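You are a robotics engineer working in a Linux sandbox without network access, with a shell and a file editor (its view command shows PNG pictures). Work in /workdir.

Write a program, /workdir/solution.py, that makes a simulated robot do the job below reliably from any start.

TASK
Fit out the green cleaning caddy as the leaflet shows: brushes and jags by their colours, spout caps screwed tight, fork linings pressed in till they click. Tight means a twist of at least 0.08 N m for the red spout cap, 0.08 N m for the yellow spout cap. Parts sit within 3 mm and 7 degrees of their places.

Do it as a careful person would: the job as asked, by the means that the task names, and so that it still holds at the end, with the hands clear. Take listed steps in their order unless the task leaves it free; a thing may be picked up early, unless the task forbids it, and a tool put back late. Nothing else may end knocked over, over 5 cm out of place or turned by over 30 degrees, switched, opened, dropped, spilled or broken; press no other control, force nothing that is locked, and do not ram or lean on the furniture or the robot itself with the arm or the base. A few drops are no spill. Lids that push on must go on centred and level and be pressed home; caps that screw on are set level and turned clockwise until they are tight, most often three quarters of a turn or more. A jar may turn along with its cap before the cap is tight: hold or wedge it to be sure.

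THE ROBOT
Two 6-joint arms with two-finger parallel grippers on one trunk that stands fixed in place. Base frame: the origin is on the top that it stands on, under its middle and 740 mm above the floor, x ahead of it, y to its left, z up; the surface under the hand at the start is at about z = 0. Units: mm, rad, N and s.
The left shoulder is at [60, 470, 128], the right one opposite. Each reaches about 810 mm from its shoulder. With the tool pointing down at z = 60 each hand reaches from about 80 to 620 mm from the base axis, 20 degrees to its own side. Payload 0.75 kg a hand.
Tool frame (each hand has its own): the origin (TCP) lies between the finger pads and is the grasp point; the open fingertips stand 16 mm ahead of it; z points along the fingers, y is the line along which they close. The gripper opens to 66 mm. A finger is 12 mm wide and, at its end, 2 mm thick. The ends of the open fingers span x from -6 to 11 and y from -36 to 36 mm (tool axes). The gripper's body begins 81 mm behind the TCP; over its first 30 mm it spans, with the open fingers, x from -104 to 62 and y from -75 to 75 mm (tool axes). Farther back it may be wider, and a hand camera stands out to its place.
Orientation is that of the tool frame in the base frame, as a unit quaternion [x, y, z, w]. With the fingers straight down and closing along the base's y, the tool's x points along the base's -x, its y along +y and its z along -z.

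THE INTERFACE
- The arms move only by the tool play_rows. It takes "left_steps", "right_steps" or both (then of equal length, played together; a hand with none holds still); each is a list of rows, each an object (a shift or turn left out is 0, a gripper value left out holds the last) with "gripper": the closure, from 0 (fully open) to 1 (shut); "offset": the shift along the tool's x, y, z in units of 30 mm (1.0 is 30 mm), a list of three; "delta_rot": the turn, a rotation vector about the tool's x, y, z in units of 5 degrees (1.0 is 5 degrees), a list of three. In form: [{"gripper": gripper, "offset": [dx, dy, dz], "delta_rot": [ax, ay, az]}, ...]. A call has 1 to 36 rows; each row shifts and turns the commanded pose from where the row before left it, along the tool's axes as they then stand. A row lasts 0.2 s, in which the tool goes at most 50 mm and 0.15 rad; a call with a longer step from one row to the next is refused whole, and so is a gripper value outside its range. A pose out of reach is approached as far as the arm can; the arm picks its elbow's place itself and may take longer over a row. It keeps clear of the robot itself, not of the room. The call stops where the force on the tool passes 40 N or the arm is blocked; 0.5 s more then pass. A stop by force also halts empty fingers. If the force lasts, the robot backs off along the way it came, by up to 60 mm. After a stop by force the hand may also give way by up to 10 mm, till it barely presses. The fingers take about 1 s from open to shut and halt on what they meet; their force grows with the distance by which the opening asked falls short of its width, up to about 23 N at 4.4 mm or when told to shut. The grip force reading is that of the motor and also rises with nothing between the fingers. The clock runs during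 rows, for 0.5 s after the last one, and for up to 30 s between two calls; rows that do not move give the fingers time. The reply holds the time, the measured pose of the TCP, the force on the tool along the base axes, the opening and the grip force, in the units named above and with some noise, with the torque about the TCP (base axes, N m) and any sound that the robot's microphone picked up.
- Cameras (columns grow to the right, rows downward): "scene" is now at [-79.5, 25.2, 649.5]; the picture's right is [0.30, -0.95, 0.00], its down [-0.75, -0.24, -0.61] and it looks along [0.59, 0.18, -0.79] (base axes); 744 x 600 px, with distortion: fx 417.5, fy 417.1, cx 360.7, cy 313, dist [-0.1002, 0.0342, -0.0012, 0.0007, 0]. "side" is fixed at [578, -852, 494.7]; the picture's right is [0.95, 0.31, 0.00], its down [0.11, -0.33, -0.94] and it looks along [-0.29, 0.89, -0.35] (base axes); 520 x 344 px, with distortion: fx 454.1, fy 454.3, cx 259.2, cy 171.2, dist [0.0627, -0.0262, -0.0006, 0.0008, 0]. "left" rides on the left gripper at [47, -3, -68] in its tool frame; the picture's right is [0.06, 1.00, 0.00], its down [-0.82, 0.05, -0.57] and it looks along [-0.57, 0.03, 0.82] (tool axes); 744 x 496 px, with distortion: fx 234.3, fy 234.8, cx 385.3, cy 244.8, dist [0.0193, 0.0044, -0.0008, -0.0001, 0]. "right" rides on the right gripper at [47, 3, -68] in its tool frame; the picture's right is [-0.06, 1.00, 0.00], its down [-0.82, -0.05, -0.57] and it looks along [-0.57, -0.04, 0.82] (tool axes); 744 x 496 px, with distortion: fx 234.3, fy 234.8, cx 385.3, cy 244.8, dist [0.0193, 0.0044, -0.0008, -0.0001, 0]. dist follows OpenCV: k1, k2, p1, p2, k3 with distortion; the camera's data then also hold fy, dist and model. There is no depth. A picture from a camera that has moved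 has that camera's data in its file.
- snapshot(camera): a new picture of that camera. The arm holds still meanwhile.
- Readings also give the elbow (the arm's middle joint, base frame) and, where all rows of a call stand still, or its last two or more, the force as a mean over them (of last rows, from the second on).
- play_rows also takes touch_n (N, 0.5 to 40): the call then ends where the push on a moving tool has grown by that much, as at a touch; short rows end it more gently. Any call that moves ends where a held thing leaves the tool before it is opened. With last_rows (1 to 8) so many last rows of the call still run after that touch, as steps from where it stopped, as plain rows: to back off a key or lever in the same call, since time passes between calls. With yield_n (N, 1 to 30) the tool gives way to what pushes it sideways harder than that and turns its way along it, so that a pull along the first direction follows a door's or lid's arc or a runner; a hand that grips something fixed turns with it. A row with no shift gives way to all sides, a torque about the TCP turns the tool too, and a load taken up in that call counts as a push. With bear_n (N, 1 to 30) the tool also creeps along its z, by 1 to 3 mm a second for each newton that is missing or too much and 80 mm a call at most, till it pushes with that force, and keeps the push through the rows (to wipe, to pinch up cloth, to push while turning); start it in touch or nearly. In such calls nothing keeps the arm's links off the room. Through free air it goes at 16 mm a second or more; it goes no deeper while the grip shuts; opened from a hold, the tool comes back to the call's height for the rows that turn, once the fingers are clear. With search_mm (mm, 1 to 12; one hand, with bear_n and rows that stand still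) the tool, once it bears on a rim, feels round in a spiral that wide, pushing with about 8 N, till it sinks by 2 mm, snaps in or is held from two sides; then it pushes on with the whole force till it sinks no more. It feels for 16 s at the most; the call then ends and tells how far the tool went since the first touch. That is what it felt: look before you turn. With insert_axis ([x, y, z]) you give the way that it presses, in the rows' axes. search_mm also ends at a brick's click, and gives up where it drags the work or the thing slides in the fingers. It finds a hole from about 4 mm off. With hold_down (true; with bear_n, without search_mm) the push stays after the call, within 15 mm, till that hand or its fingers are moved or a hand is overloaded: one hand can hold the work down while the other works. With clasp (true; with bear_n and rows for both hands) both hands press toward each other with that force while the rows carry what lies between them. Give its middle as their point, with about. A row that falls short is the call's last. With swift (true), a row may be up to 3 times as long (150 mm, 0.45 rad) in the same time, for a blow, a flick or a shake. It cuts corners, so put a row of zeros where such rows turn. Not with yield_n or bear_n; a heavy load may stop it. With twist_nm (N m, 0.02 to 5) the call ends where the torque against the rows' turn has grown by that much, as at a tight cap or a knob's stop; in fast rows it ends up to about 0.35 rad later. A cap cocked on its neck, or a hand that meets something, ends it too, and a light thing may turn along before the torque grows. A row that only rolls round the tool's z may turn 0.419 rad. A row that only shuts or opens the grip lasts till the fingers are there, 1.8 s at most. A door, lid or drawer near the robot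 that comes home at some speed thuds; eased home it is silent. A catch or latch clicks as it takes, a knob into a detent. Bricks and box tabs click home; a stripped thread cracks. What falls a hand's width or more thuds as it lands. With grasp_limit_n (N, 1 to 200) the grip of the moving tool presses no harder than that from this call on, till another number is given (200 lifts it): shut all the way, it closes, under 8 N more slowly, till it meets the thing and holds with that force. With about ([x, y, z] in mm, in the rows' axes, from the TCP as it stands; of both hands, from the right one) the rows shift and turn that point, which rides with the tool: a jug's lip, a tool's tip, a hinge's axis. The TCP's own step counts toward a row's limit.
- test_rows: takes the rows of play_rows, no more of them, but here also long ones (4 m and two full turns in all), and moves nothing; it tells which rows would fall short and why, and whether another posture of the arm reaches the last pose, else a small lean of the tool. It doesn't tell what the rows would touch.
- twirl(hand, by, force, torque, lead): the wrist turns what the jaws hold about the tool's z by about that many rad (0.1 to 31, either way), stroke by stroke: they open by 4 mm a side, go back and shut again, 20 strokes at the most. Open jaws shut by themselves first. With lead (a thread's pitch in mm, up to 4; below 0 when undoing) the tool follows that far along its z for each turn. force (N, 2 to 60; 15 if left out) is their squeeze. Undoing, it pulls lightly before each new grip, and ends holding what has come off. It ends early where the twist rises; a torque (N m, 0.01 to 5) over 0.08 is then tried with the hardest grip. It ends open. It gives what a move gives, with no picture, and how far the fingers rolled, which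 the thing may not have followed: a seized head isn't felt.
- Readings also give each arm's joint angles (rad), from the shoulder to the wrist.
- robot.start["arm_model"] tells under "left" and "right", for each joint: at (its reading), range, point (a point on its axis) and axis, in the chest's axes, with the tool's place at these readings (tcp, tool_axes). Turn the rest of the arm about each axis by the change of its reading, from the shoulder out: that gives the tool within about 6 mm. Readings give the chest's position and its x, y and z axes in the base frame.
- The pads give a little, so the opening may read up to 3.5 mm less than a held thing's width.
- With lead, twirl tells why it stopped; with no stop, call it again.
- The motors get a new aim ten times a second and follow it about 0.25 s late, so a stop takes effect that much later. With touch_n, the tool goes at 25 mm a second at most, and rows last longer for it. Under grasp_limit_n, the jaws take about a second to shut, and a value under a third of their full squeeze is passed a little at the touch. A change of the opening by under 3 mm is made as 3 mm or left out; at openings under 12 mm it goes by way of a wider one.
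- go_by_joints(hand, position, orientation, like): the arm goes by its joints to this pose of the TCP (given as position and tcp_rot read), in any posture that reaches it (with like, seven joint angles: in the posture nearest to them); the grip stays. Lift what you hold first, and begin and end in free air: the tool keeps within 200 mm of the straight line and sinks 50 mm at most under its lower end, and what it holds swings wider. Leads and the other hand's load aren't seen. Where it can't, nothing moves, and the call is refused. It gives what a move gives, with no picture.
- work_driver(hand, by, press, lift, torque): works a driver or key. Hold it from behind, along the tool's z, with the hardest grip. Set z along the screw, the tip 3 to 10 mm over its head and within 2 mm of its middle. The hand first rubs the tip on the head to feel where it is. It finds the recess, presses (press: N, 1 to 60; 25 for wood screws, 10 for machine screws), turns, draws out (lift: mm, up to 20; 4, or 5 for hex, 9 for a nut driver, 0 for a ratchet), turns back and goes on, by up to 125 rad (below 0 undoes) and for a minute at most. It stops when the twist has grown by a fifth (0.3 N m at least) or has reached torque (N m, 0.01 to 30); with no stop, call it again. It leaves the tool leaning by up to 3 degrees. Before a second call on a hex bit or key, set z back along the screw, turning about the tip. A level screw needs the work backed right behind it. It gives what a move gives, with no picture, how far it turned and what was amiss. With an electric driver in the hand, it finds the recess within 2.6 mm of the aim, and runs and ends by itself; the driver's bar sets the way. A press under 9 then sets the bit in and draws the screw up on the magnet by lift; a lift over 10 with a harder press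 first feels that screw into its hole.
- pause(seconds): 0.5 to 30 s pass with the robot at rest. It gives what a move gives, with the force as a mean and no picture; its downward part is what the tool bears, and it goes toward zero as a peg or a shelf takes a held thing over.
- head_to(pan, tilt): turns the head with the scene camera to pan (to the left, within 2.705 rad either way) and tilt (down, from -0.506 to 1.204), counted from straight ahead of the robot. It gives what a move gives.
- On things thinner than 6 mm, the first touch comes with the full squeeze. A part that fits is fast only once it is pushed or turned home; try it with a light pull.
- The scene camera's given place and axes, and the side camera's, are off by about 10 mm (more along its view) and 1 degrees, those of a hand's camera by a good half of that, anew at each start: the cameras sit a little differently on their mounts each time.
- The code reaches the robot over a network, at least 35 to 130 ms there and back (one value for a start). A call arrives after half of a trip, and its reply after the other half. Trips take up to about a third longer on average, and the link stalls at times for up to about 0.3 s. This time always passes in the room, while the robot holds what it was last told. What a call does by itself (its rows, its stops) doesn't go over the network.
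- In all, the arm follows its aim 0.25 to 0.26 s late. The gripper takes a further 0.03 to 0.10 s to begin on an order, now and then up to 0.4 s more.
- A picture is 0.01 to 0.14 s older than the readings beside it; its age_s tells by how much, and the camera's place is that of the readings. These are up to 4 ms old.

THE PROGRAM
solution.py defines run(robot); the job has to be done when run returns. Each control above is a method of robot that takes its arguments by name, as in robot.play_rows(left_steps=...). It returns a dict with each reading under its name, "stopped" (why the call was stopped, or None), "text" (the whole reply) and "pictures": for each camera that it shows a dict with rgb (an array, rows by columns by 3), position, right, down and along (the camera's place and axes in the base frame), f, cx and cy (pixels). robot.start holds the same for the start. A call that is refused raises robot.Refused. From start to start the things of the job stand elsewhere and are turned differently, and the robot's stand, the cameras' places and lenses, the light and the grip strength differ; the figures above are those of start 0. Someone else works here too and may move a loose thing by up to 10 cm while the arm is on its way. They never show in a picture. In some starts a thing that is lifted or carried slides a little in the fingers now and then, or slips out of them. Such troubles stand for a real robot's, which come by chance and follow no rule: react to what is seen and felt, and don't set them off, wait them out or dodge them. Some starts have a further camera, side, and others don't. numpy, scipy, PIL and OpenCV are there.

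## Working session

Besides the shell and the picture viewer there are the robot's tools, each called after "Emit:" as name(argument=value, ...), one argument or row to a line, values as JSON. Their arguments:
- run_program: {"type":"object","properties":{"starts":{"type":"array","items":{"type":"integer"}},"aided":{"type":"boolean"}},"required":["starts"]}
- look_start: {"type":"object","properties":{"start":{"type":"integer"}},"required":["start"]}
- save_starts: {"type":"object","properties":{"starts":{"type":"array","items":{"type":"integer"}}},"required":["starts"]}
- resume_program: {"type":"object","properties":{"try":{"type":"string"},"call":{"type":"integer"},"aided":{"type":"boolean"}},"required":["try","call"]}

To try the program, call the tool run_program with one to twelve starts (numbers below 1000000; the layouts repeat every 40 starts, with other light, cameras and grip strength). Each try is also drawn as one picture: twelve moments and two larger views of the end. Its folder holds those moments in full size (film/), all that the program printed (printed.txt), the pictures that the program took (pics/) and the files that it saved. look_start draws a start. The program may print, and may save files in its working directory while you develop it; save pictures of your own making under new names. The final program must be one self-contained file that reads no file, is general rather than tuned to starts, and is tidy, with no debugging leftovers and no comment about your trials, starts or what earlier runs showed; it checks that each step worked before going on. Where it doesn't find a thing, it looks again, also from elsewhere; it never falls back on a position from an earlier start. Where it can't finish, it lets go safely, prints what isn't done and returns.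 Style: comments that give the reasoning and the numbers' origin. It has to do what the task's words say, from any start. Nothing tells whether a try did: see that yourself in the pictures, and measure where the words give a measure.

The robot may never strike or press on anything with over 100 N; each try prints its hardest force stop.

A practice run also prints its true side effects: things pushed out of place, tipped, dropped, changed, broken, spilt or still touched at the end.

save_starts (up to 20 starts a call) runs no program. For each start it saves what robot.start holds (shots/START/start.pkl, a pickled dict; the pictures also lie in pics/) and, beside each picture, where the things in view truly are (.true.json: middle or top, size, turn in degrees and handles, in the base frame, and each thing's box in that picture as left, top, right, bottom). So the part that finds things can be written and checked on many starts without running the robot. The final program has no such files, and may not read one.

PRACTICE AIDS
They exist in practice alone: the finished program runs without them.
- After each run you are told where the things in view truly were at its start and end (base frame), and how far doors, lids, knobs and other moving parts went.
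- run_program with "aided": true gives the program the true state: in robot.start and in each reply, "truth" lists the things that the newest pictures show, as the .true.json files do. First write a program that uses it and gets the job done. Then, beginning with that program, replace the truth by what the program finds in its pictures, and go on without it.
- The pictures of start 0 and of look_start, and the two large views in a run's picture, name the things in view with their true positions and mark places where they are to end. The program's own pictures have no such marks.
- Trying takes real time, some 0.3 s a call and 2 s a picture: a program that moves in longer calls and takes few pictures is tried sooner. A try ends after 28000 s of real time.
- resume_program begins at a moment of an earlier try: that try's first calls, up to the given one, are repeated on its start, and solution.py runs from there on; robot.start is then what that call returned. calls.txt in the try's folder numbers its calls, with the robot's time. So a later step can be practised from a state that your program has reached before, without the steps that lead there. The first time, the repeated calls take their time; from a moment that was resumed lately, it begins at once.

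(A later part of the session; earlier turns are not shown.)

```bash
cd /workdir; cat src/90_job.py
```

```text
# ======================================================================================
# The job
# ======================================================================================

class Job(Bench):
    HOVER = 9.0  # how far over its place's rim a part waits while the camera checks it
    PUSH = 4.0  # N; the force reading is good to about 1.5 N
    SHOVE = 11.0  # N sideways; the caddy slides from about 15
    TOUCH = 12.0  # N; the joints' friction alone would set off a lighter stop

    def __init__(self, robot):
        super().__init__(robot)
        self.fitted = {}  # the part in each finished place, by the place's name

    def goal(self, place):
        return (self.fitted[place.host].pose if place.host else self.world.caddy) @ place.pose

    def reach(self, arm, target):
        """Moves in gently, and once more after a stop; tells if the tool has got there."""
        for _ in range(2):
            if not arm.approach(target, self.TOUCH)["stopped"]:
                break
        return apart(arm.tool, target)[0] < 4

    # ---- taking a part and putting it down

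    def take(self, plan):
        """Stands off the part until a picture from there leaves the plan as it is, then grips and lifts it."""
        part, pick, seen = plan.part, None, False
        for _ in range(6):
            pick = plan.pick(pick)
            if pick is None:
                return None
            arm = pick.arm
            note("pick", part.kind.name, arm.hand, "%.1f" % pick.cost, pose_text(pick.tool), pick.grasp.pinch.point, pick.opening, "skew%d" % round(pick.skew / DEG))  # DEV
            off, turned = apart(arm.tool, backed_off(pick.tool))
            if seen and off < 10 and turned < 12 * DEG and abs(arm.width - pick.opening) < 4:
                break
            seen = self.stand_off(part, pick)
        part.shunned.append(pick.tool)
        try:
            self.close_in(part, pick)
            self.grip(arm, part, pick)
        except Setback:
            if not arm.held:
                arm.withdraw(arm.tool)
            raise
        return arm

    def stand_off(self, part, pick):
        arm = pick.arm
        if arm.width > pick.opening + 2:
            arm.open_to(pick.opening)
        self.go(arm, backed_off(pick.tool))
        if arm.width < pick.opening - 2:
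            arm.open_to(pick.opening)
        if not self.world.confirm(part, self.look(arm, [part])):
            part.shunned.append(pick.tool)
            raise Setback(f"the {part.kind.name} is no longer where it was")
        return True

    def close_in(self, part, pick):
        """Brings the open fingers round the part, and centres them on it by one more picture."""
        arm, on_part, expected = pick.arm, inv(part.pose) @ pick.tool, part.pose
        arm.line(backed_off(pick.tool))
        arrived = self.reach(arm, pick.tool)
        note("  at part", vtext(unstep(inv(pick.tool) @ arm.tool)))  # DEV
        if not arrived or not self.world.confirm(part, self.look(arm, [part]), np.inf):  # seen end-on, a brush hides its collar
            raise Setback(f"the fingers did not get round the {part.kind.name}")
        target = part.kind.spun_like(part.pose, expected) @ on_part
        note("  shifted", vtext(unstep(inv(pick.tool) @ target)))  # DEV
        if apart(target, pick.tool)[0] > 6:
            raise Setback(f"the {part.kind.name} has moved")
        arm.settle(nudged(pick.tool, np.r_[target[:3, 3] - pick.tool[:3, 3], 0, 0, 0]), 0.9, tries=2)

    def grip(self, arm, part, pick):
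        pinch, pose = pick.grasp.pinch, part.kind.spun_like(part.pose, pick.tool @ inv(pick.grasp.tool))
        arm.open_to(0)
        part.views, part.last_seen = [], part.middle
        note("  shut %.1f of %.1f" % (arm.width, pinch.width), vtext(unstep(inv(pose) @ arm.tool @ inv(pick.grasp.tool))))  # DEV
        if not -5 < arm.width - pinch.width < 2.5 + 25 * pick.skew:
            arm.open_to(pick.opening)
            raise Setback(f"the fingers did not close on the {part.kind.name} as they should")
        # The pads draw the part to the middle between them and square it with their faces.
        grip = inv(arm.tool) @ pose
        point, line = apply(grip, pinch.point), grip[:3, :3] @ pinch.axis
        square = swing(line, EY * np.sign(line[1]))
        arm.held, arm.strained, part.pose = part, False, None
        arm.pinch = pinch._replace(cost=NOT_TO_FIT) if pick.skew else pinch
        arm.grip = arm.taken = shift(*point * (1, 0, 1)) @ turn(square) @ shift(*-point) @ grip
        arm.line(raised(arm.tool, pick.lift), 8, learn=0)
        self.check_hold(arm)
        part.shunned = []

    def let_go(self, arm):
        """Opens the fingers with the arm relaxed, so that it doesn't spring, and backs off."""
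        part, here = arm.held, arm.tool
        arm.anchor()
        arm.open_to(arm.pinch.width + Plan.RELEASE)
        part.pose, part.lean, part.views, arm.held = here @ arm.grip, LOOSE, [], None
        note("  released", vtext(unstep(inv(here) @ arm.tool)))  # DEV
        arm.withdraw(here)

    def put_down(self, arm, pose):
        part = arm.held
        self.go(arm, raised(pose, 20) @ inv(arm.grip))
        self.look(arm)
        self.reach(arm, raised(part.kind.spun_like(pose, arm.tool @ arm.grip), -1) @ inv(arm.grip))
        self.check_hold(arm)
        self.let_go(arm)
        self.world.confirm(part, self.look(arm, [part]))

    def make_room(self, plan):
        """Moves aside a neighbour that keeps the fingers from the part."""
        aside = plan.hindrance()
        if aside is None:
            plan.part.lose()  # it may have been misjudged
            raise Setback(f"the {plan.kind.name} can't be gripped where it lies")
        note("hindrance", aside.kind.name)  # DEV
        arm = self.take(aside)
        if arm is None:
            raise Setback(f"the {aside.kind.name} can't be moved away from the {plan.kind.name}")
        self.put_down(arm, aside.destination(arm)[0])

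    # ---- fitting a part

    def sight_place(self, arm, place):
        """The tool's pose with the held part in its place, from a fresh picture of both."""
        view = self.look(arm)
        if place.host:
            self.world.refit_seated(self.fitted[place.host], view)
        return place.kind.spun_like(self.goal(place), arm.tool @ arm.grip) @ inv(arm.grip)

    def feel_in(self, arm, place, target):
        """Lowers the held part with a light push. Wherever it is held up, it wipes round in a growing spiral.

        The holes have no chamfer and 0.4 to 0.6 mm of play, while pictures and joints err by a
        millimetre or two. A harder push would swing the part in the fingers. Tells if it got down.
        """
        # Friction holds the part back by some 3.5 mm of the spiral's radius. One held far from its foot swings instead.
        foot, widest = arm.grip[:3, 3], 3.1 if place.kind.slender else 5.1 if arm.pinch.point[2] > 35 else 9.0

        def offset():
            return apply(arm.tool, foot) - apply(target, foot)

        centre, level, radius, angle, rim = np.zeros(3), offset()[2], 0.0, 0.0, None
        for _ in range(60):
            if radius >= (1.1 if offset()[2] < min(4, place.depth - 4.5) else widest):
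                break
            before, bearing = offset()[2], arm.force[2] > self.PUSH / 2
            if before < (place.kind.drop or -5):
                return True
            level = max(level - np.clip((0.45 if radius else 0.9) * (self.PUSH - arm.force[2]), -2, 3.5), before - 8)
            middle = centre + level * EZ + bearing * (level - before) * (arm.yielding(foot) - EZ)
            turns = np.linspace(angle, angle + np.pi, max(5, round(radius)))[1:] if radius else [angle] * 2
            arm.wipe([shift(*middle + radius * rot_z(each)[:3, 0]) @ target for each in turns])
            self.check_hold(arm)
            note("    feel r%.1f level %.1f" % (radius, level), offset(), arm.force)  # DEV
            angle = turns[-1]
            if before - offset()[2] > 1.3 and arm.force[2] < self.PUSH:
                # Sunk after a wipe, the hand is where the hole holds it, unless the part swings.
                found = centre + (0.5 if place.kind.slender else 1) * (offset() * (1, 1, 0) - centre) * (radius > 0)
                centre, radius = found * min(1, min(0.8 * widest, 5) / max(np.linalg.norm(found), 0.1)), 0.0
            elif np.hypot(*arm.force[:2]) > self.SHOVE:
                break
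            else:
                rim, radius = offset()[2] if rim is None else rim, max(radius + max(0.4, widest / 13), 1.0)
        bottom = min(4 + place.kind.drop, place.depth - 3.5)
        return offset()[2] < bottom or rim is not None and rim - offset()[2] > place.depth - 3

    def insert(self, arm, place, pose):
        self.go(arm, raised(pose, place.depth + self.HOVER) @ inv(arm.grip))
        arm.sounds = ""
        for _ in range(4):
            target = self.sight_place(arm, place)
            arm.line(raised(target, place.depth + 4), 4)
            arm.settle(raised(target, place.depth + 4), 0.8, arm.grip[:3, 3], 2)
            down = self.feel_in(arm, place, target)
            note("  down", down, vtext(shortfall(self, arm, place)), arm.force)  # DEV
            if self.click_home(arm, down) if place.fix == "click" else down:
                return
            arm.strained = True
            arm.line(raised(target, place.depth + self.HOVER), 5, learn=0)
            self.check_hold(arm)
        raise Setback(f"the {place.name} does not go in")

    def click_home(self, arm, down):
        """Once the part is down, presses ever harder, up to what a push fit may take. Tells if it has clicked."""
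        for force in (18, 25, 30):
            if down and "snap" not in arm.sounds:
                arm.press(force)
                note("  click", force, arm.force, arm.sounds)  # DEV
        return "snap" in arm.sounds

    def over_cap(self, place):
        """The tool's poses, all round, for turning a cap that sits on its neck."""
        return np.array([shift(*self.goal(place)[:3, 3] + 20 * EZ) @ rot_z(k * np.pi / 12) @ DOWN for k in range(24)])

    def turning_pose(self, arm, place):
        """The one of those that leaves the wrist the most room to roll."""
        tools = self.over_cap(place)
        return tools[np.abs(arm.inverse(tools)[:, 5]).argmin()]

    def twirl(self, arm, place, rolled, **how):
        """One go at a cap, freshly centred, since the hand drifts as it twirls: how far it rolled, and why it ended."""
        target = raised(self.turning_pose(arm, place), -min(2, rolled / 5))
        arm.line(target, 8)
        arm.settle(target, 0.8)
        reply = arm.call("twirl", hand=arm.hand, **how)
        arm.adrift = True
        note("  twirl %.2f" % reply["fingers rolled"], reply["strokes"], vtext(difference(arm.tool, target)), reply["left_ft_torque"], arm.width, arm.sounds)  # DEV
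        return abs(reply["fingers rolled"]), reply["stopped"] or ""

    def leave_cap(self, arm):
        arm.open_to(CAP_OPENING)
        arm.withdraw(arm.tool)

    def check_cap(self, arm, part, place):
        """Tells if the cap is on its bottle after a go. Pads that slip on a cap walk off it and can
        lever the bottle up in its pocket, where it sticks askew: then it is set straight again."""
        target, goal = self.turning_pose(arm, place), part.pose
        walked = apart(arm.tool, target)[0] > 7
        self.leave_cap(arm)
        view = self.look(arm, [part])
        if not walked and self.inspect(part, place, view):
            return True
        if not self.world.confirm(part, view):
            return False
        aside = (part.middle - apply(goal, part.kind.solid.centre)) * (1, 1, 0)
        if np.linalg.norm(aside) > 18:
            return False
        note("  straighten", aside)  # DEV
        part.pose = goal
        arm.line(shift(*aside) @ backed_off(target))
        if self.reach(arm, shift(*aside) @ target):
            arm.open_to(0)
            arm.line(target, 3, learn=0)
            arm.press(8)
        self.leave_cap(arm)
        return True

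    def screw_tight(self, arm, part, place):
        """Turns a cap that sits on its neck, from straight above; the square pocket holds the bottle.

        The cap is tight when it meets the full twist at the end of its thread or, a little short of
        that, in two goes running. One that jams early, or never gets tight, is undone, so that it
        can be lifted off.
        """
        arm.open_to(CAP_OPENING)
        self.go(arm, backed_off(self.turning_pose(arm, place)))
        self.world.refit_seated(self.fitted[place.host], self.look(arm, [part]))
        stops, rolled = 0, 0.0
        for _ in range(9):
            roll, end = self.twirl(arm, place, rolled, by=5.0, force=15, torque=CAP_TWIST, lead=CAP_PITCH)
            rolled += roll
            slipped_at = re.search(r"about ([\d.]+) N m", end)
            firm = float(slipped_at.group(1)) > 1.25 * TIGHT if slipped_at else "twist" in end
            stops = 1 + stops * (roll < 1.2) if firm else 0
            tight = rolled > (np.inf, THREAD, 0.65 * THREAD)[stops]
            there = not end or self.check_cap(arm, part, place)
            if tight or not there:
                return tight
            if stops == 2:
                break
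        for left in np.arange(min(rolled, THREAD + 1.5) + 2, 0, -5):
            self.twirl(arm, place, left, by=-5.0, force=25, torque=1.0)
        self.leave_cap(arm)
        return False

    def inspect(self, part, place, view):
        """Whether the picture has the part in its place. The hand has felt how deep it went; a picture errs by some mm."""
        goal = place.kind.spun_like(self.goal(place), part.pose)
        matches = [self.world.rate(part, [view], goal, lean, reaches, 250, 4) for lean, reaches in ((LEVEL, (4, 3)), (LOOSE, (8, 6, 4, 3)))]
        for match in matches:
            off = difference(match.pose, goal)
            note("  inspect %.2f" % match.score, vtext(off), show(part, match))  # DEV
            if match.score > max(FOUND - 0.05, best_of(matches).score - 0.12) and np.linalg.norm(off[:3]) < 6 and np.linalg.norm(off[3:5]) < 6 * DEG:
                return True
        return False

    def advance(self, part, place):
        """Moves the part one step on: to a free spot or into its place. Tells if it is there now."""
        if part.pose is None:
            self.find(part)
        plan = Plan(self.world, self.arms, part, place, self.goal(place))
        arm = self.take(plan)
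        if arm is None:
            self.make_room(plan)
            return False
        pose, there = plan.destination(arm)
        note("carry", there, pose_text(pose), pose_text(pose @ inv(arm.grip)))  # DEV
        if not there:
            self.put_down(arm, pose)
            return False
        self.insert(arm, place, pose)
        self.let_go(arm)
        view = self.look(arm, [part])
        if place.fix != "click" and not self.inspect(part, place, view):
            self.world.confirm(part, view)
            raise Setback(f"the {place.name} does not sit in its place")
        seated = part.pose = place.kind.spun_like(self.goal(place), part.pose)
        if place.fix == "screw" and not self.screw_tight(arm, part, place):
            raise Setback(f"the {place.name} does not get tight")
        part.pose = seated
        return True

    def empty_hands(self, place=None):
        """After a setback the hands put down what they hold, if they can so that it gets on toward this place."""
        for arm in self.arms.values():
            if arm.held:
                onward = (place, self.goal(place)) if place and arm.held.kind is place.kind else ()
                self.put_down(arm, Plan(self.world, self.arms, arm.held, *onward).destination(arm, False)[0])

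    def workable(self, place):
        """Whether the place's host is in, and the hand has room to turn a cap."""
        if place.host and place.host not in self.fitted:
            return False
        others = self.world.things([part for part in self.world.parts if not part.place or part.place.name == place.host])
        return place.fix != "screw" or gripper(FULL_OPENING).gaps(self.over_cap(place), others, 5).min() > 2

    def fill(self, place):
        """Works at one place until it is filled or has had too many setbacks."""
        spare = [part for part in self.world.parts if part.kind is place.kind and not part.place]
        part = min(spare, key=lambda part: np.inf if part.pose is None else np.linalg.norm(part.middle - self.goal(place)[:3, 3]))
        for arm in self.arms.values():
            arm.barred = []
        setbacks = 0
        for _ in range(20):
            try:
                self.empty_hands(place)
                if self.advance(part, place):
                    part.place, self.fitted[place.name] = place, part
                    return
            except (Setback, self.robot.Refused) as setback:
                note("SETBACK", setback)  # DEV
                setbacks += 1
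                if setbacks == 10:
                    print(f"Giving up on the {place.name}: {setback}.")
                    return

    def still_there(self, part, views):
        """Whether a fitted part shows in its place: in these pictures, or else in closer ones."""
        top, eyes = part.middle + 0.5 * part.kind.solid.radius * EZ, []
        for _ in range(4):
            chosen = self.world.best_views(part, top, views)
            score = self.world.rate(part, chosen, part.pose, LOOSE, sliver=4).score if chosen else 0
            note("  final", part.place.name, len(chosen), "%.2f" % score)  # DEV
            if score > FOUND - 0.1:
                return True
            view = self.look_at(top, 120, eyes, [part]) if len(eyes) < 3 else None
            if view is None:
                break
            views, eyes = [view], eyes + [view.eye]
        return len(eyes) < 2

    def review_caddy(self):
        """Looks over the finished places, and strikes off any whose part is gone."""
        views = list(self.sweep(190, [], [(0, 130), (0, 0), (0, -130)]))
        for name, part in list(self.fitted.items()):
            if not self.still_there(part, views):
                part.lose()
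                del self.fitted[name]

    def persist(self, action):
        """Has a few goes at something that a setback should not end."""
        for _ in range(4):
            with contextlib.suppress(Setback, self.robot.Refused):
                return action()

    def missing(self):
        return [place for place in chosen_places(self.world.places) if place.name not in self.fitted]

    def run(self):
        try:
            self.survey()
        except Setback as setback:
            print(f"Nothing is done: {setback}.")
            return
        for _ in range(2):
            for place in self.missing():
                if self.workable(place):
                    note("=====", place.name)  # DEV
                    self.fill(place)
            self.persist(self.empty_hands)
            self.persist(self.review_caddy)
            if not self.missing():
                break
        for arm in self.arms.values():
            self.persist(functools.partial(self.rest, arm))
        print("Not done: " + ", ".join(place.name for place in self.missing()) if self.missing() else "The caddy is fitted out.")


def run(robot):
    Job(robot).run()
```

```bash
cd /workdir; cat src/60_world.py
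```

```text
# ======================================================================================
# What is known of the bench, and finding parts in pictures
# ======================================================================================

class Part:
    def __init__(self, kind):
        self.kind = kind
        self.pose = None  # None while it is lost or in a hand
        self.views = []  # the latest pictures that show it at this pose
        self.lean = LEVEL
        self.place = None  # where it has been fitted
        self.last_seen = np.array([300.0, 0.0, MAT])
        self.shunned = []  # tool poses from which it has been tried in vain

    @property
    def middle(self):
        return apply(self.pose, self.kind.solid.centre)

    def lose(self):
        self.last_seen, self.pose, self.views, self.place = self.middle, None, [], None


FOUND, SURE = 0.58, 0.7  # true matches score from 0.65 to 0.95, false ones mostly under 0.5
LEVEL, LOOSE, FREE = 0.012, 0.04, 0.25  # how far a part may lean (rad): on a level, in a socket, over an edge
Match = collections.namedtuple("Match", "score pose lean views")
NO_MATCH = Match(0.0, None, LEVEL, [])


def best_of(matches):
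    return max(matches, key=lambda match: match.score, default=NO_MATCH)


class World:
    def __init__(self, survey, places):
        self.survey, self.places = survey, places
        self.parts = [Part(place.kind) for place in places]
        self.surveyed = False

    @property
    def caddy(self):
        return self.survey.caddy

    def lost(self):
        held = [arm.held for arm in self.survey.arms.values()]
        return [part for part in self.parts if part.pose is None and part not in held]

    def ground(self):
        return [(solid, self.caddy) for solid in (TABLE, MAT_SHAPE)]

    def things(self, without=()):
        """What stands on the ground."""
        parts = [(part.kind.solid, part.pose) for part in self.parts if part.pose is not None and part not in without]
        return [(solid, self.caddy) for solid in [CADDY] + HOLDERS] + parts

    def room(self):
        return [(solid, self.caddy) for solid in LEAFLETS + [OTHER_KIT, WALLS]] + [(solid, np.eye(4)) for solid in ROBOT_PARTS]

    def obstacles(self, without=()):
        return self.ground() + self.things(without) + self.room()

    def hazards(self, without=()):
        """The obstacles and, until the parts have been found, all the space that they might fill."""
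        return self.obstacles(without) + ([] if self.surveyed else [(UNSEEN, self.caddy)])

    def level(self, xy):
        """The height of the ground, a fixture or a fitted part; minus infinity off the table."""
        levels = np.full(len(xy), -np.inf)
        for solid, pose in self.ground() + self.things([part for part in self.parts if not part.place]):
            if np.linalg.norm(xy - apply(pose, solid.centre)[:2], axis=1).min() < solid.radius:
                levels = np.max([levels] + [piece.top(xy, pose) for piece in solid.pieces], axis=0)
        return levels

    def sunk(self, part):
        """How far the part has to rise to be clear of the holder, pocket or edge that it sits in."""
        points = apply(part.pose, part.kind.solid.skin[0][::4])
        return np.clip((self.level(points[:, :2]) - points[:, 2]).max(), 0, 45)

    def prepare(self, view):
        """Takes the light's colour from the bare mat and table, and readies the view for colours."""
        grid = np.mgrid[-300:420:14, -420:420:14].reshape(2, -1).T
        on_mat = MAT_SHAPE.distance(np.c_[grid, np.full(len(grid), MAT)]) < 0.1
        points = apply(self.caddy, np.c_[grid, np.where(on_mat, MAT, 0) + 0.5])
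        shown = view.shows(points, self.obstacles(), 0)
        colours = view.sample(view.project(points[shown])[None])[0] if shown.any() else view.rgb.reshape(-1, 3)
        if shown.any():
            colours = colours / np.where(on_mat[shown, None], 1, (0.97, 0.81, 0.62))  # the table's wood against the mat
        brightness = colours.mean(1, keepdims=True) + 1
        view.balance(np.median(colours / brightness, axis=0) * np.median(brightness))
        return view

    # ---- rating and fitting a pose

    def best_views(self, part, centre, views, count=3):
        """The views that show most of a place, from close by and from different sides."""
        probes = centre + np.vstack([np.zeros(3), np.eye(3), -np.eye(3)[:2]]) * 0.5 * part.kind.solid.radius
        others, chosen = self.obstacles([part]), []
        worth = np.array([view.shows(probes, others, 0).mean() ** 2 / np.linalg.norm(view.eye - centre) for view in views])
        while len(chosen) < count and worth.max(initial=0) > 1 / 1200:
            chosen.append(views[worth.argmax()])
            worth *= [min(1, angle_between(view.eye - centre, chosen[-1].eye - centre) / (35 * DEG)) for view in views]
        return chosen

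    def rate(self, part, views, pose, lean, reaches=(6, 4, 3), limit=150, sliver=0):
        """Fits a pose of the part to some views, and rates it from 0 to 1 by edges and colours.

        A `sliver` of its key colour, up to that many samples, is not judged: that suits a part that is expected there.
        """
        kind, solid = part.kind, part.kind.solid
        others = in_the_way(views, apply(pose, solid.centre), solid.radius + 10, self.obstacles([part]))
        spread = [6, 6, 6 if lean == FREE else 1.5, lean, lean, 0.2]
        for foot in apply(self.caddy, np.reshape(kind.sockets, (-1, 3))) if pose[2, 2] > 0.98 else ():
            if np.linalg.norm(foot - pose[:3, 3]) < 8:  # a holder tells the height better than a picture does
                pose, spread[2] = shift(0, 0, foot[2] - pose[2, 3]) @ pose, 0.1
        fit = fit_freely(views, solid, pose, spread, others, solid.centre, reaches=reaches, limit=limit)
        patches = [Patches(view, solid, fit.pose, others, 2, slip) for view, slip in zip(views, fit.slips)]
        colour = sum(p.support * p.share for p in patches) / max(sum(p.share for p in patches), 0.3)
        keyed = np.concatenate([p.suits[p.colours == COLOURS.index(kind.key)] for p in patches])
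        doubt = max(0, 0.4 - keyed.mean()) if len(keyed) > sliver else 0.1  # brushes, for one, differ by their collars alone
        doubt += max(0, 0.4 - max(p.share for p in patches))
        return Match((fit.support + colour) / 2 - 0.6 * doubt - 0.1 * lean, fit.pose, lean, views)

    def plausible(self, part, match):
        """The match, marked down if it has the part floating or sunk into something."""
        points = apply(match.pose, part.kind.solid.skin[0][::3])
        gaps = np.min([solid.distance(apply(inv(pose), points)) for solid, pose in self.obstacles([part])], axis=0)
        loose = np.array([solid.distance(apply(inv(pose), points)) for solid, pose in self.things([part]) + self.room()]).min(0)
        upside_down = match.pose[2, 2] < -0.7  # rare, and from afar a block looks the same both ways
        return match._replace(score=match.score - 0.02 * max(0, abs(gaps.min()) - 5) - 2 * np.mean(loose < -1.5) - 0.03 * upside_down)

    def resting_poses(self, kind, xy):
        """The ways that a part may lie at a place: on the level there, or tipped over an edge nearby."""
        rim = ring(0.8 * kind.solid.radius, 0, sides=12)
        levels = np.maximum(0, self.level(np.r_[[xy], xy + rim[:, :2]]))
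        downhill = (levels.mean() - levels[1:]) @ rim
        for orientation in (orientation for rest in kind.rests for orientation in kind.yawed(rest)):
            yield kind.laid(orientation, xy, levels[0]), LEVEL
            if 3 < np.ptp(levels) < 20 and np.linalg.norm(downhill) > 1:
                tipped = turn(np.cross(EZ, unit(downhill)) * min(0.33, np.ptp(levels) / kind.solid.radius)) @ orientation
                yield kind.laid(tipped, xy, levels.min()), FREE

    def guesses(self, part, views, xy, span):
        """For each way that the part may lie, where round xy it best matches the pictures."""
        solid, level = part.kind.solid, max(0, self.level(np.array([xy]))[0])
        others = in_the_way(views, (*xy, level), 2 * solid.radius, self.things([part]) + self.room())
        mm_per_px = np.linalg.norm(views[0].eye - (*xy, level)) / views[0].f
        blur = max(1.5, 0.05 * solid.radius / mm_per_px)  # half a step of yaw moves an edge about that far
        steps = np.arange(-span, span + 1e-6, blur * mm_per_px)
        offsets = np.array([(x, y, 0) for x in steps for y in steps])
        for pose, lean in self.resting_poses(part.kind, xy):
            middle, scores, shares = apply(pose, solid.centre), 0, 0
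            for view in views:
                outline, patches = Outline(view, solid, pose, others, 50), Patches(view, solid, pose, others, 5)
                if patches.share > 0.15 and len(outline.uv) >= 6:
                    moves = (view.project(middle + offsets) - view.project(middle))[:, None]
                    scores += patches.share * (view.on_edges(outline.uv + moves, outline.across, blur).mean(1) +
                                               view.in_colour(patches.uv + moves, patches.colours) @ patches.weights) / 2
                    shares += patches.share
            if shares:
                yield scores.max() / max(shares, 0.4), shift(*offsets[scores.argmax()]) @ pose, lean, blur

    def locate(self, part, views, xy, span):
        """The best match for the part round xy, however it lies."""
        guesses = sorted(self.guesses(part, views[:2], xy, span), key=lambda guess: -guess[0])[:5]
        if not guesses or guesses[0][0] < 0.35:
            return NO_MATCH
        reaches = np.geomspace(max(6, 2.5 * guesses[0][3]), 3, 4).round().astype(int)
        matches = [self.rate(part, views, pose, lean, reaches, 80) for _, pose, lean, _ in guesses]
        best = best_of(matches)
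        starts = [best.pose]
        if 0.45 < best.score < SURE:
            middle = shift(*apply(best.pose, part.kind.solid.centre))
            starts += [middle @ turn(sign * 0.25 * axis) @ inv(middle) @ best.pose for axis in (EX, EY) for sign in (1, -1)]
        matches += [self.rate(part, views, pose, FREE, reaches + 1, 80) for pose in starts]
        return best_of(self.plausible(part, match) for match in matches)

    # ---- finding parts

    def proposals(self, part, view):
        """Places where the picture shows about as much of the part's key colour as it should, with weights."""
        kind, expected = part.kind, part.kind.key_area
        _, _, stats, centres = cv2.connectedComponentsWithStats(cv2.medianBlur(view.mask(kind.key), 3) & view.valid)
        rays = view.rays(centres[1:])
        falls = np.minimum(rays[:, 2], -0.01)
        areas = stats[1:, cv2.CC_STAT_AREA] * ((view.eye[2] - 25) / falls / view.f) ** 2 * (rays @ view.camera[:3, 2]) ** 3
        fitting = (falls < -0.3) & (areas > 0.12 * expected) & (areas < 4 * expected)
        for height in kind.key_heights if fitting.any() else ():
            levels = np.arange(110, -1, -2)
            points = view.eye + rays[fitting, None] * ((levels + height - view.eye[2]) / falls[fitting, None])[..., None]
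            landed = levels <= self.level(points[..., :2].reshape(-1, 2)).reshape(-1, len(levels)) + 1
            points = points[np.arange(len(points)), landed.argmax(1)]
            distances = np.linalg.norm(points - view.eye, axis=1)
            good = landed.any(1) & (distances < 520) & view.shows(points, self.obstacles([part]), 0)
            weights = 200 / np.maximum(distances, 200) / (1 + np.log(areas[fitting] / expected) ** 2)
            # With a known thing behind it, the colour most likely belongs to that.
            behind = view.on_level(centres[1:][fitting], MAT + 2)
            weights[~in_sight(view.eye, behind, self.things([part]) + self.room(), 2)] *= 0.05
            yield from zip(points[good, :2], weights[good])

    def search(self, part, views):
        """The best match for a part in the holders' free sockets or where its colour shows."""
        kind, best = part.kind, NO_MATCH
        for foot in kind.sockets:
            pose = self.caddy @ shift(*foot)
            chosen = self.best_views(part, apply(pose, kind.solid.centre) + 0.5 * kind.sunk * EZ, views)
            if chosen and not any(other.pose is not None and apart(other.pose, pose)[0] < 15 for other in self.parts):
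                best = best_of([best, self.rate(part, chosen, pose, LOOSE, (8, 6, 4, 3))])
        if best.score > FOUND:
            return best
        span = 6 + 0.6 * kind.solid.radius
        found = [(*xy, weight) for view in views for xy, weight in self.proposals(part, view)]
        found = np.array(found).reshape(-1, 3)
        for _ in range(5):
            if best.score > SURE or not len(found):
                break
            close = np.linalg.norm(found[:, None, :2] - found[:, :2], axis=2) < span
            group = close[(close @ found[:, 2]).argmax()]
            xy, weight, found = np.average(found[group, :2], 0, found[group, 2]), found[group, 2].sum(), found[~group]
            chosen = self.best_views(part, np.r_[xy, max(0, self.level(xy[None])[0]) + 0.5 * kind.solid.radius], views)
            match = self.locate(part, chosen, xy, span) if chosen else NO_MATCH
            note("    try", kind.name, xy, "w%.1f n%d %.2f" % (weight, len(chosen), match.score), show(part, match))  # DEV
            best = best_of([best, match])
        return best

    def detect(self, views, parts):
        """Looks for those of these parts that are lost: the plainest first, since they hide and mimic others."""
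        for part in 2 * sorted(parts, key=lambda part: (not part.kind.sockets, -part.kind.key_area)):
            if part.pose is None:
                match = self.search(part, views)
                note("  detect", part.kind.name, "%.2f" % match.score, show(part, match))  # DEV
                if match.score > FOUND:
                    _, part.pose, part.lean, part.views = match

    # ---- keeping track of parts

    def confirm(self, part, view, sliver=4):
        """Sharpens the part's pose by a new picture, or marks it lost if it isn't there."""
        match = self.rate(part, [view], part.pose, part.lean, (10, 6, 4, 3), sliver=sliver)
        if match.score < SURE:
            match = best_of([match, self.locate(part, [view], part.middle[:2], 6 + 0.6 * part.kind.solid.radius)])
        note("  confirm", part.kind.name, "%.2f" % match.score, show(part, match))  # DEV
        if match.score < FOUND - 0.08:
            part.lose()
            return False
        earlier = part.views[:2] if np.linalg.norm(apply(match.pose, part.kind.solid.centre) - part.middle) < 10 else []
        if earlier:
            together = best_of(self.rate(part, [view] + earlier, match.pose, lean, (6, 4, 3), 200) for lean in {match.lean, FREE})
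            note("  together", len(together.views), "%.2f" % together.score, show(part, together))  # DEV
            match = together if together.score > min(SURE, match.score - 0.1) else match
        _, part.pose, part.lean, part.views = match
        return True

    def review(self, view, without=()):
        """Looks afresh for any loose part close by whose colours are gone from its place."""
        for part in self.parts:
            if part.pose is not None and not part.place and part not in without and np.linalg.norm(part.middle - view.eye) < 280:
                patches = Patches(view, part.kind.solid, part.pose, self.obstacles([part]), 2)
                keyed = patches.suits[patches.colours == COLOURS.index(part.kind.key)]
                if patches.share > 0.7 and len(keyed) > 3 and keyed.mean() < 0.3 and not self.confirm(part, view):
                    self.detect([view], [part])

    def refit_grip(self, view):
        """Finds how the held part sits in the fingers: as it was taken or, if that fits worse, slid or swung.

        A swing shows so little that it is believed only on good evidence, or once the part has been pushed.
        """
        arm = view.arm
        solid, tool = arm.held.kind.squeezed(arm.pinch, arm.width), arm.tool
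        pad = shift(*arm.pinch.pad) @ turn(swing(EZ, unit(-tool[2, :3] * (1, 0, 1))))  # with z the way that the part would slide

        def attempt(start, spread):
            fit = Fit([view], solid, lambda x: tool @ pad @ step(x) @ start @ inv(pad) @ arm.taken, spread,
                      self.things(), reaches=(12, 8, 5, 3) if spread[0] > 0.9 else (6, 4, 3), limit=200, noise=1.0)
            return Match((fit.support + Patches(view, solid, fit.pose, self.things()).support) / 2, fit.pose, FREE, [view])

        # The pads fix the part's y and its turns about x and z.
        match = attempt(np.eye(4), (0.8, 0.3, 0.8, 0.012, 0.025, 0.015))
        starts = [(0, 0)] if match.score > 0.78 else itertools.product((0, 5, 11), (0, -0.25, 0.25))
        slid = best_of(attempt(shift(0, 0, slide) @ rot_y(swung), (1, 0.5, 4, 0.03, 0.15, 0.04)) for slide, swung in starts)
        note("  grip %.2f %.2f" % (match.score, slid.score), *(grip_text(arm, inv(tool) @ m.pose) for m in (match, slid)))  # DEV
        arm.grip = inv(tool) @ match.pose
        if slid.score > max(match.score + (0.02 if arm.strained else 0.08), 0.55):
            arm.grip = arm.taken = inv(tool) @ slid.pose
        view.blockers.append((solid, inv(arm.mount) @ arm.grip))

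    def refit_seated(self, part, view):
        """Sharpens the pose of a fitted part, which has no more than its play to move in."""
        others = in_the_way([view], part.middle, part.kind.solid.radius, self.obstacles([part]))
        fit = fit_freely([view], part.kind.solid, part.pose, (0.7, 0.7, 0.5, 0.008, 0.008, 0.015), others, reaches=(5, 4, 3), noise=1.0)
        note("  host %.2f %d" % (fit.support, fit.count), fit.x[:3], np.degrees(fit.x[3:6]))  # DEV
        if fit.support > 0.5:
            part.pose = fit.pose
```

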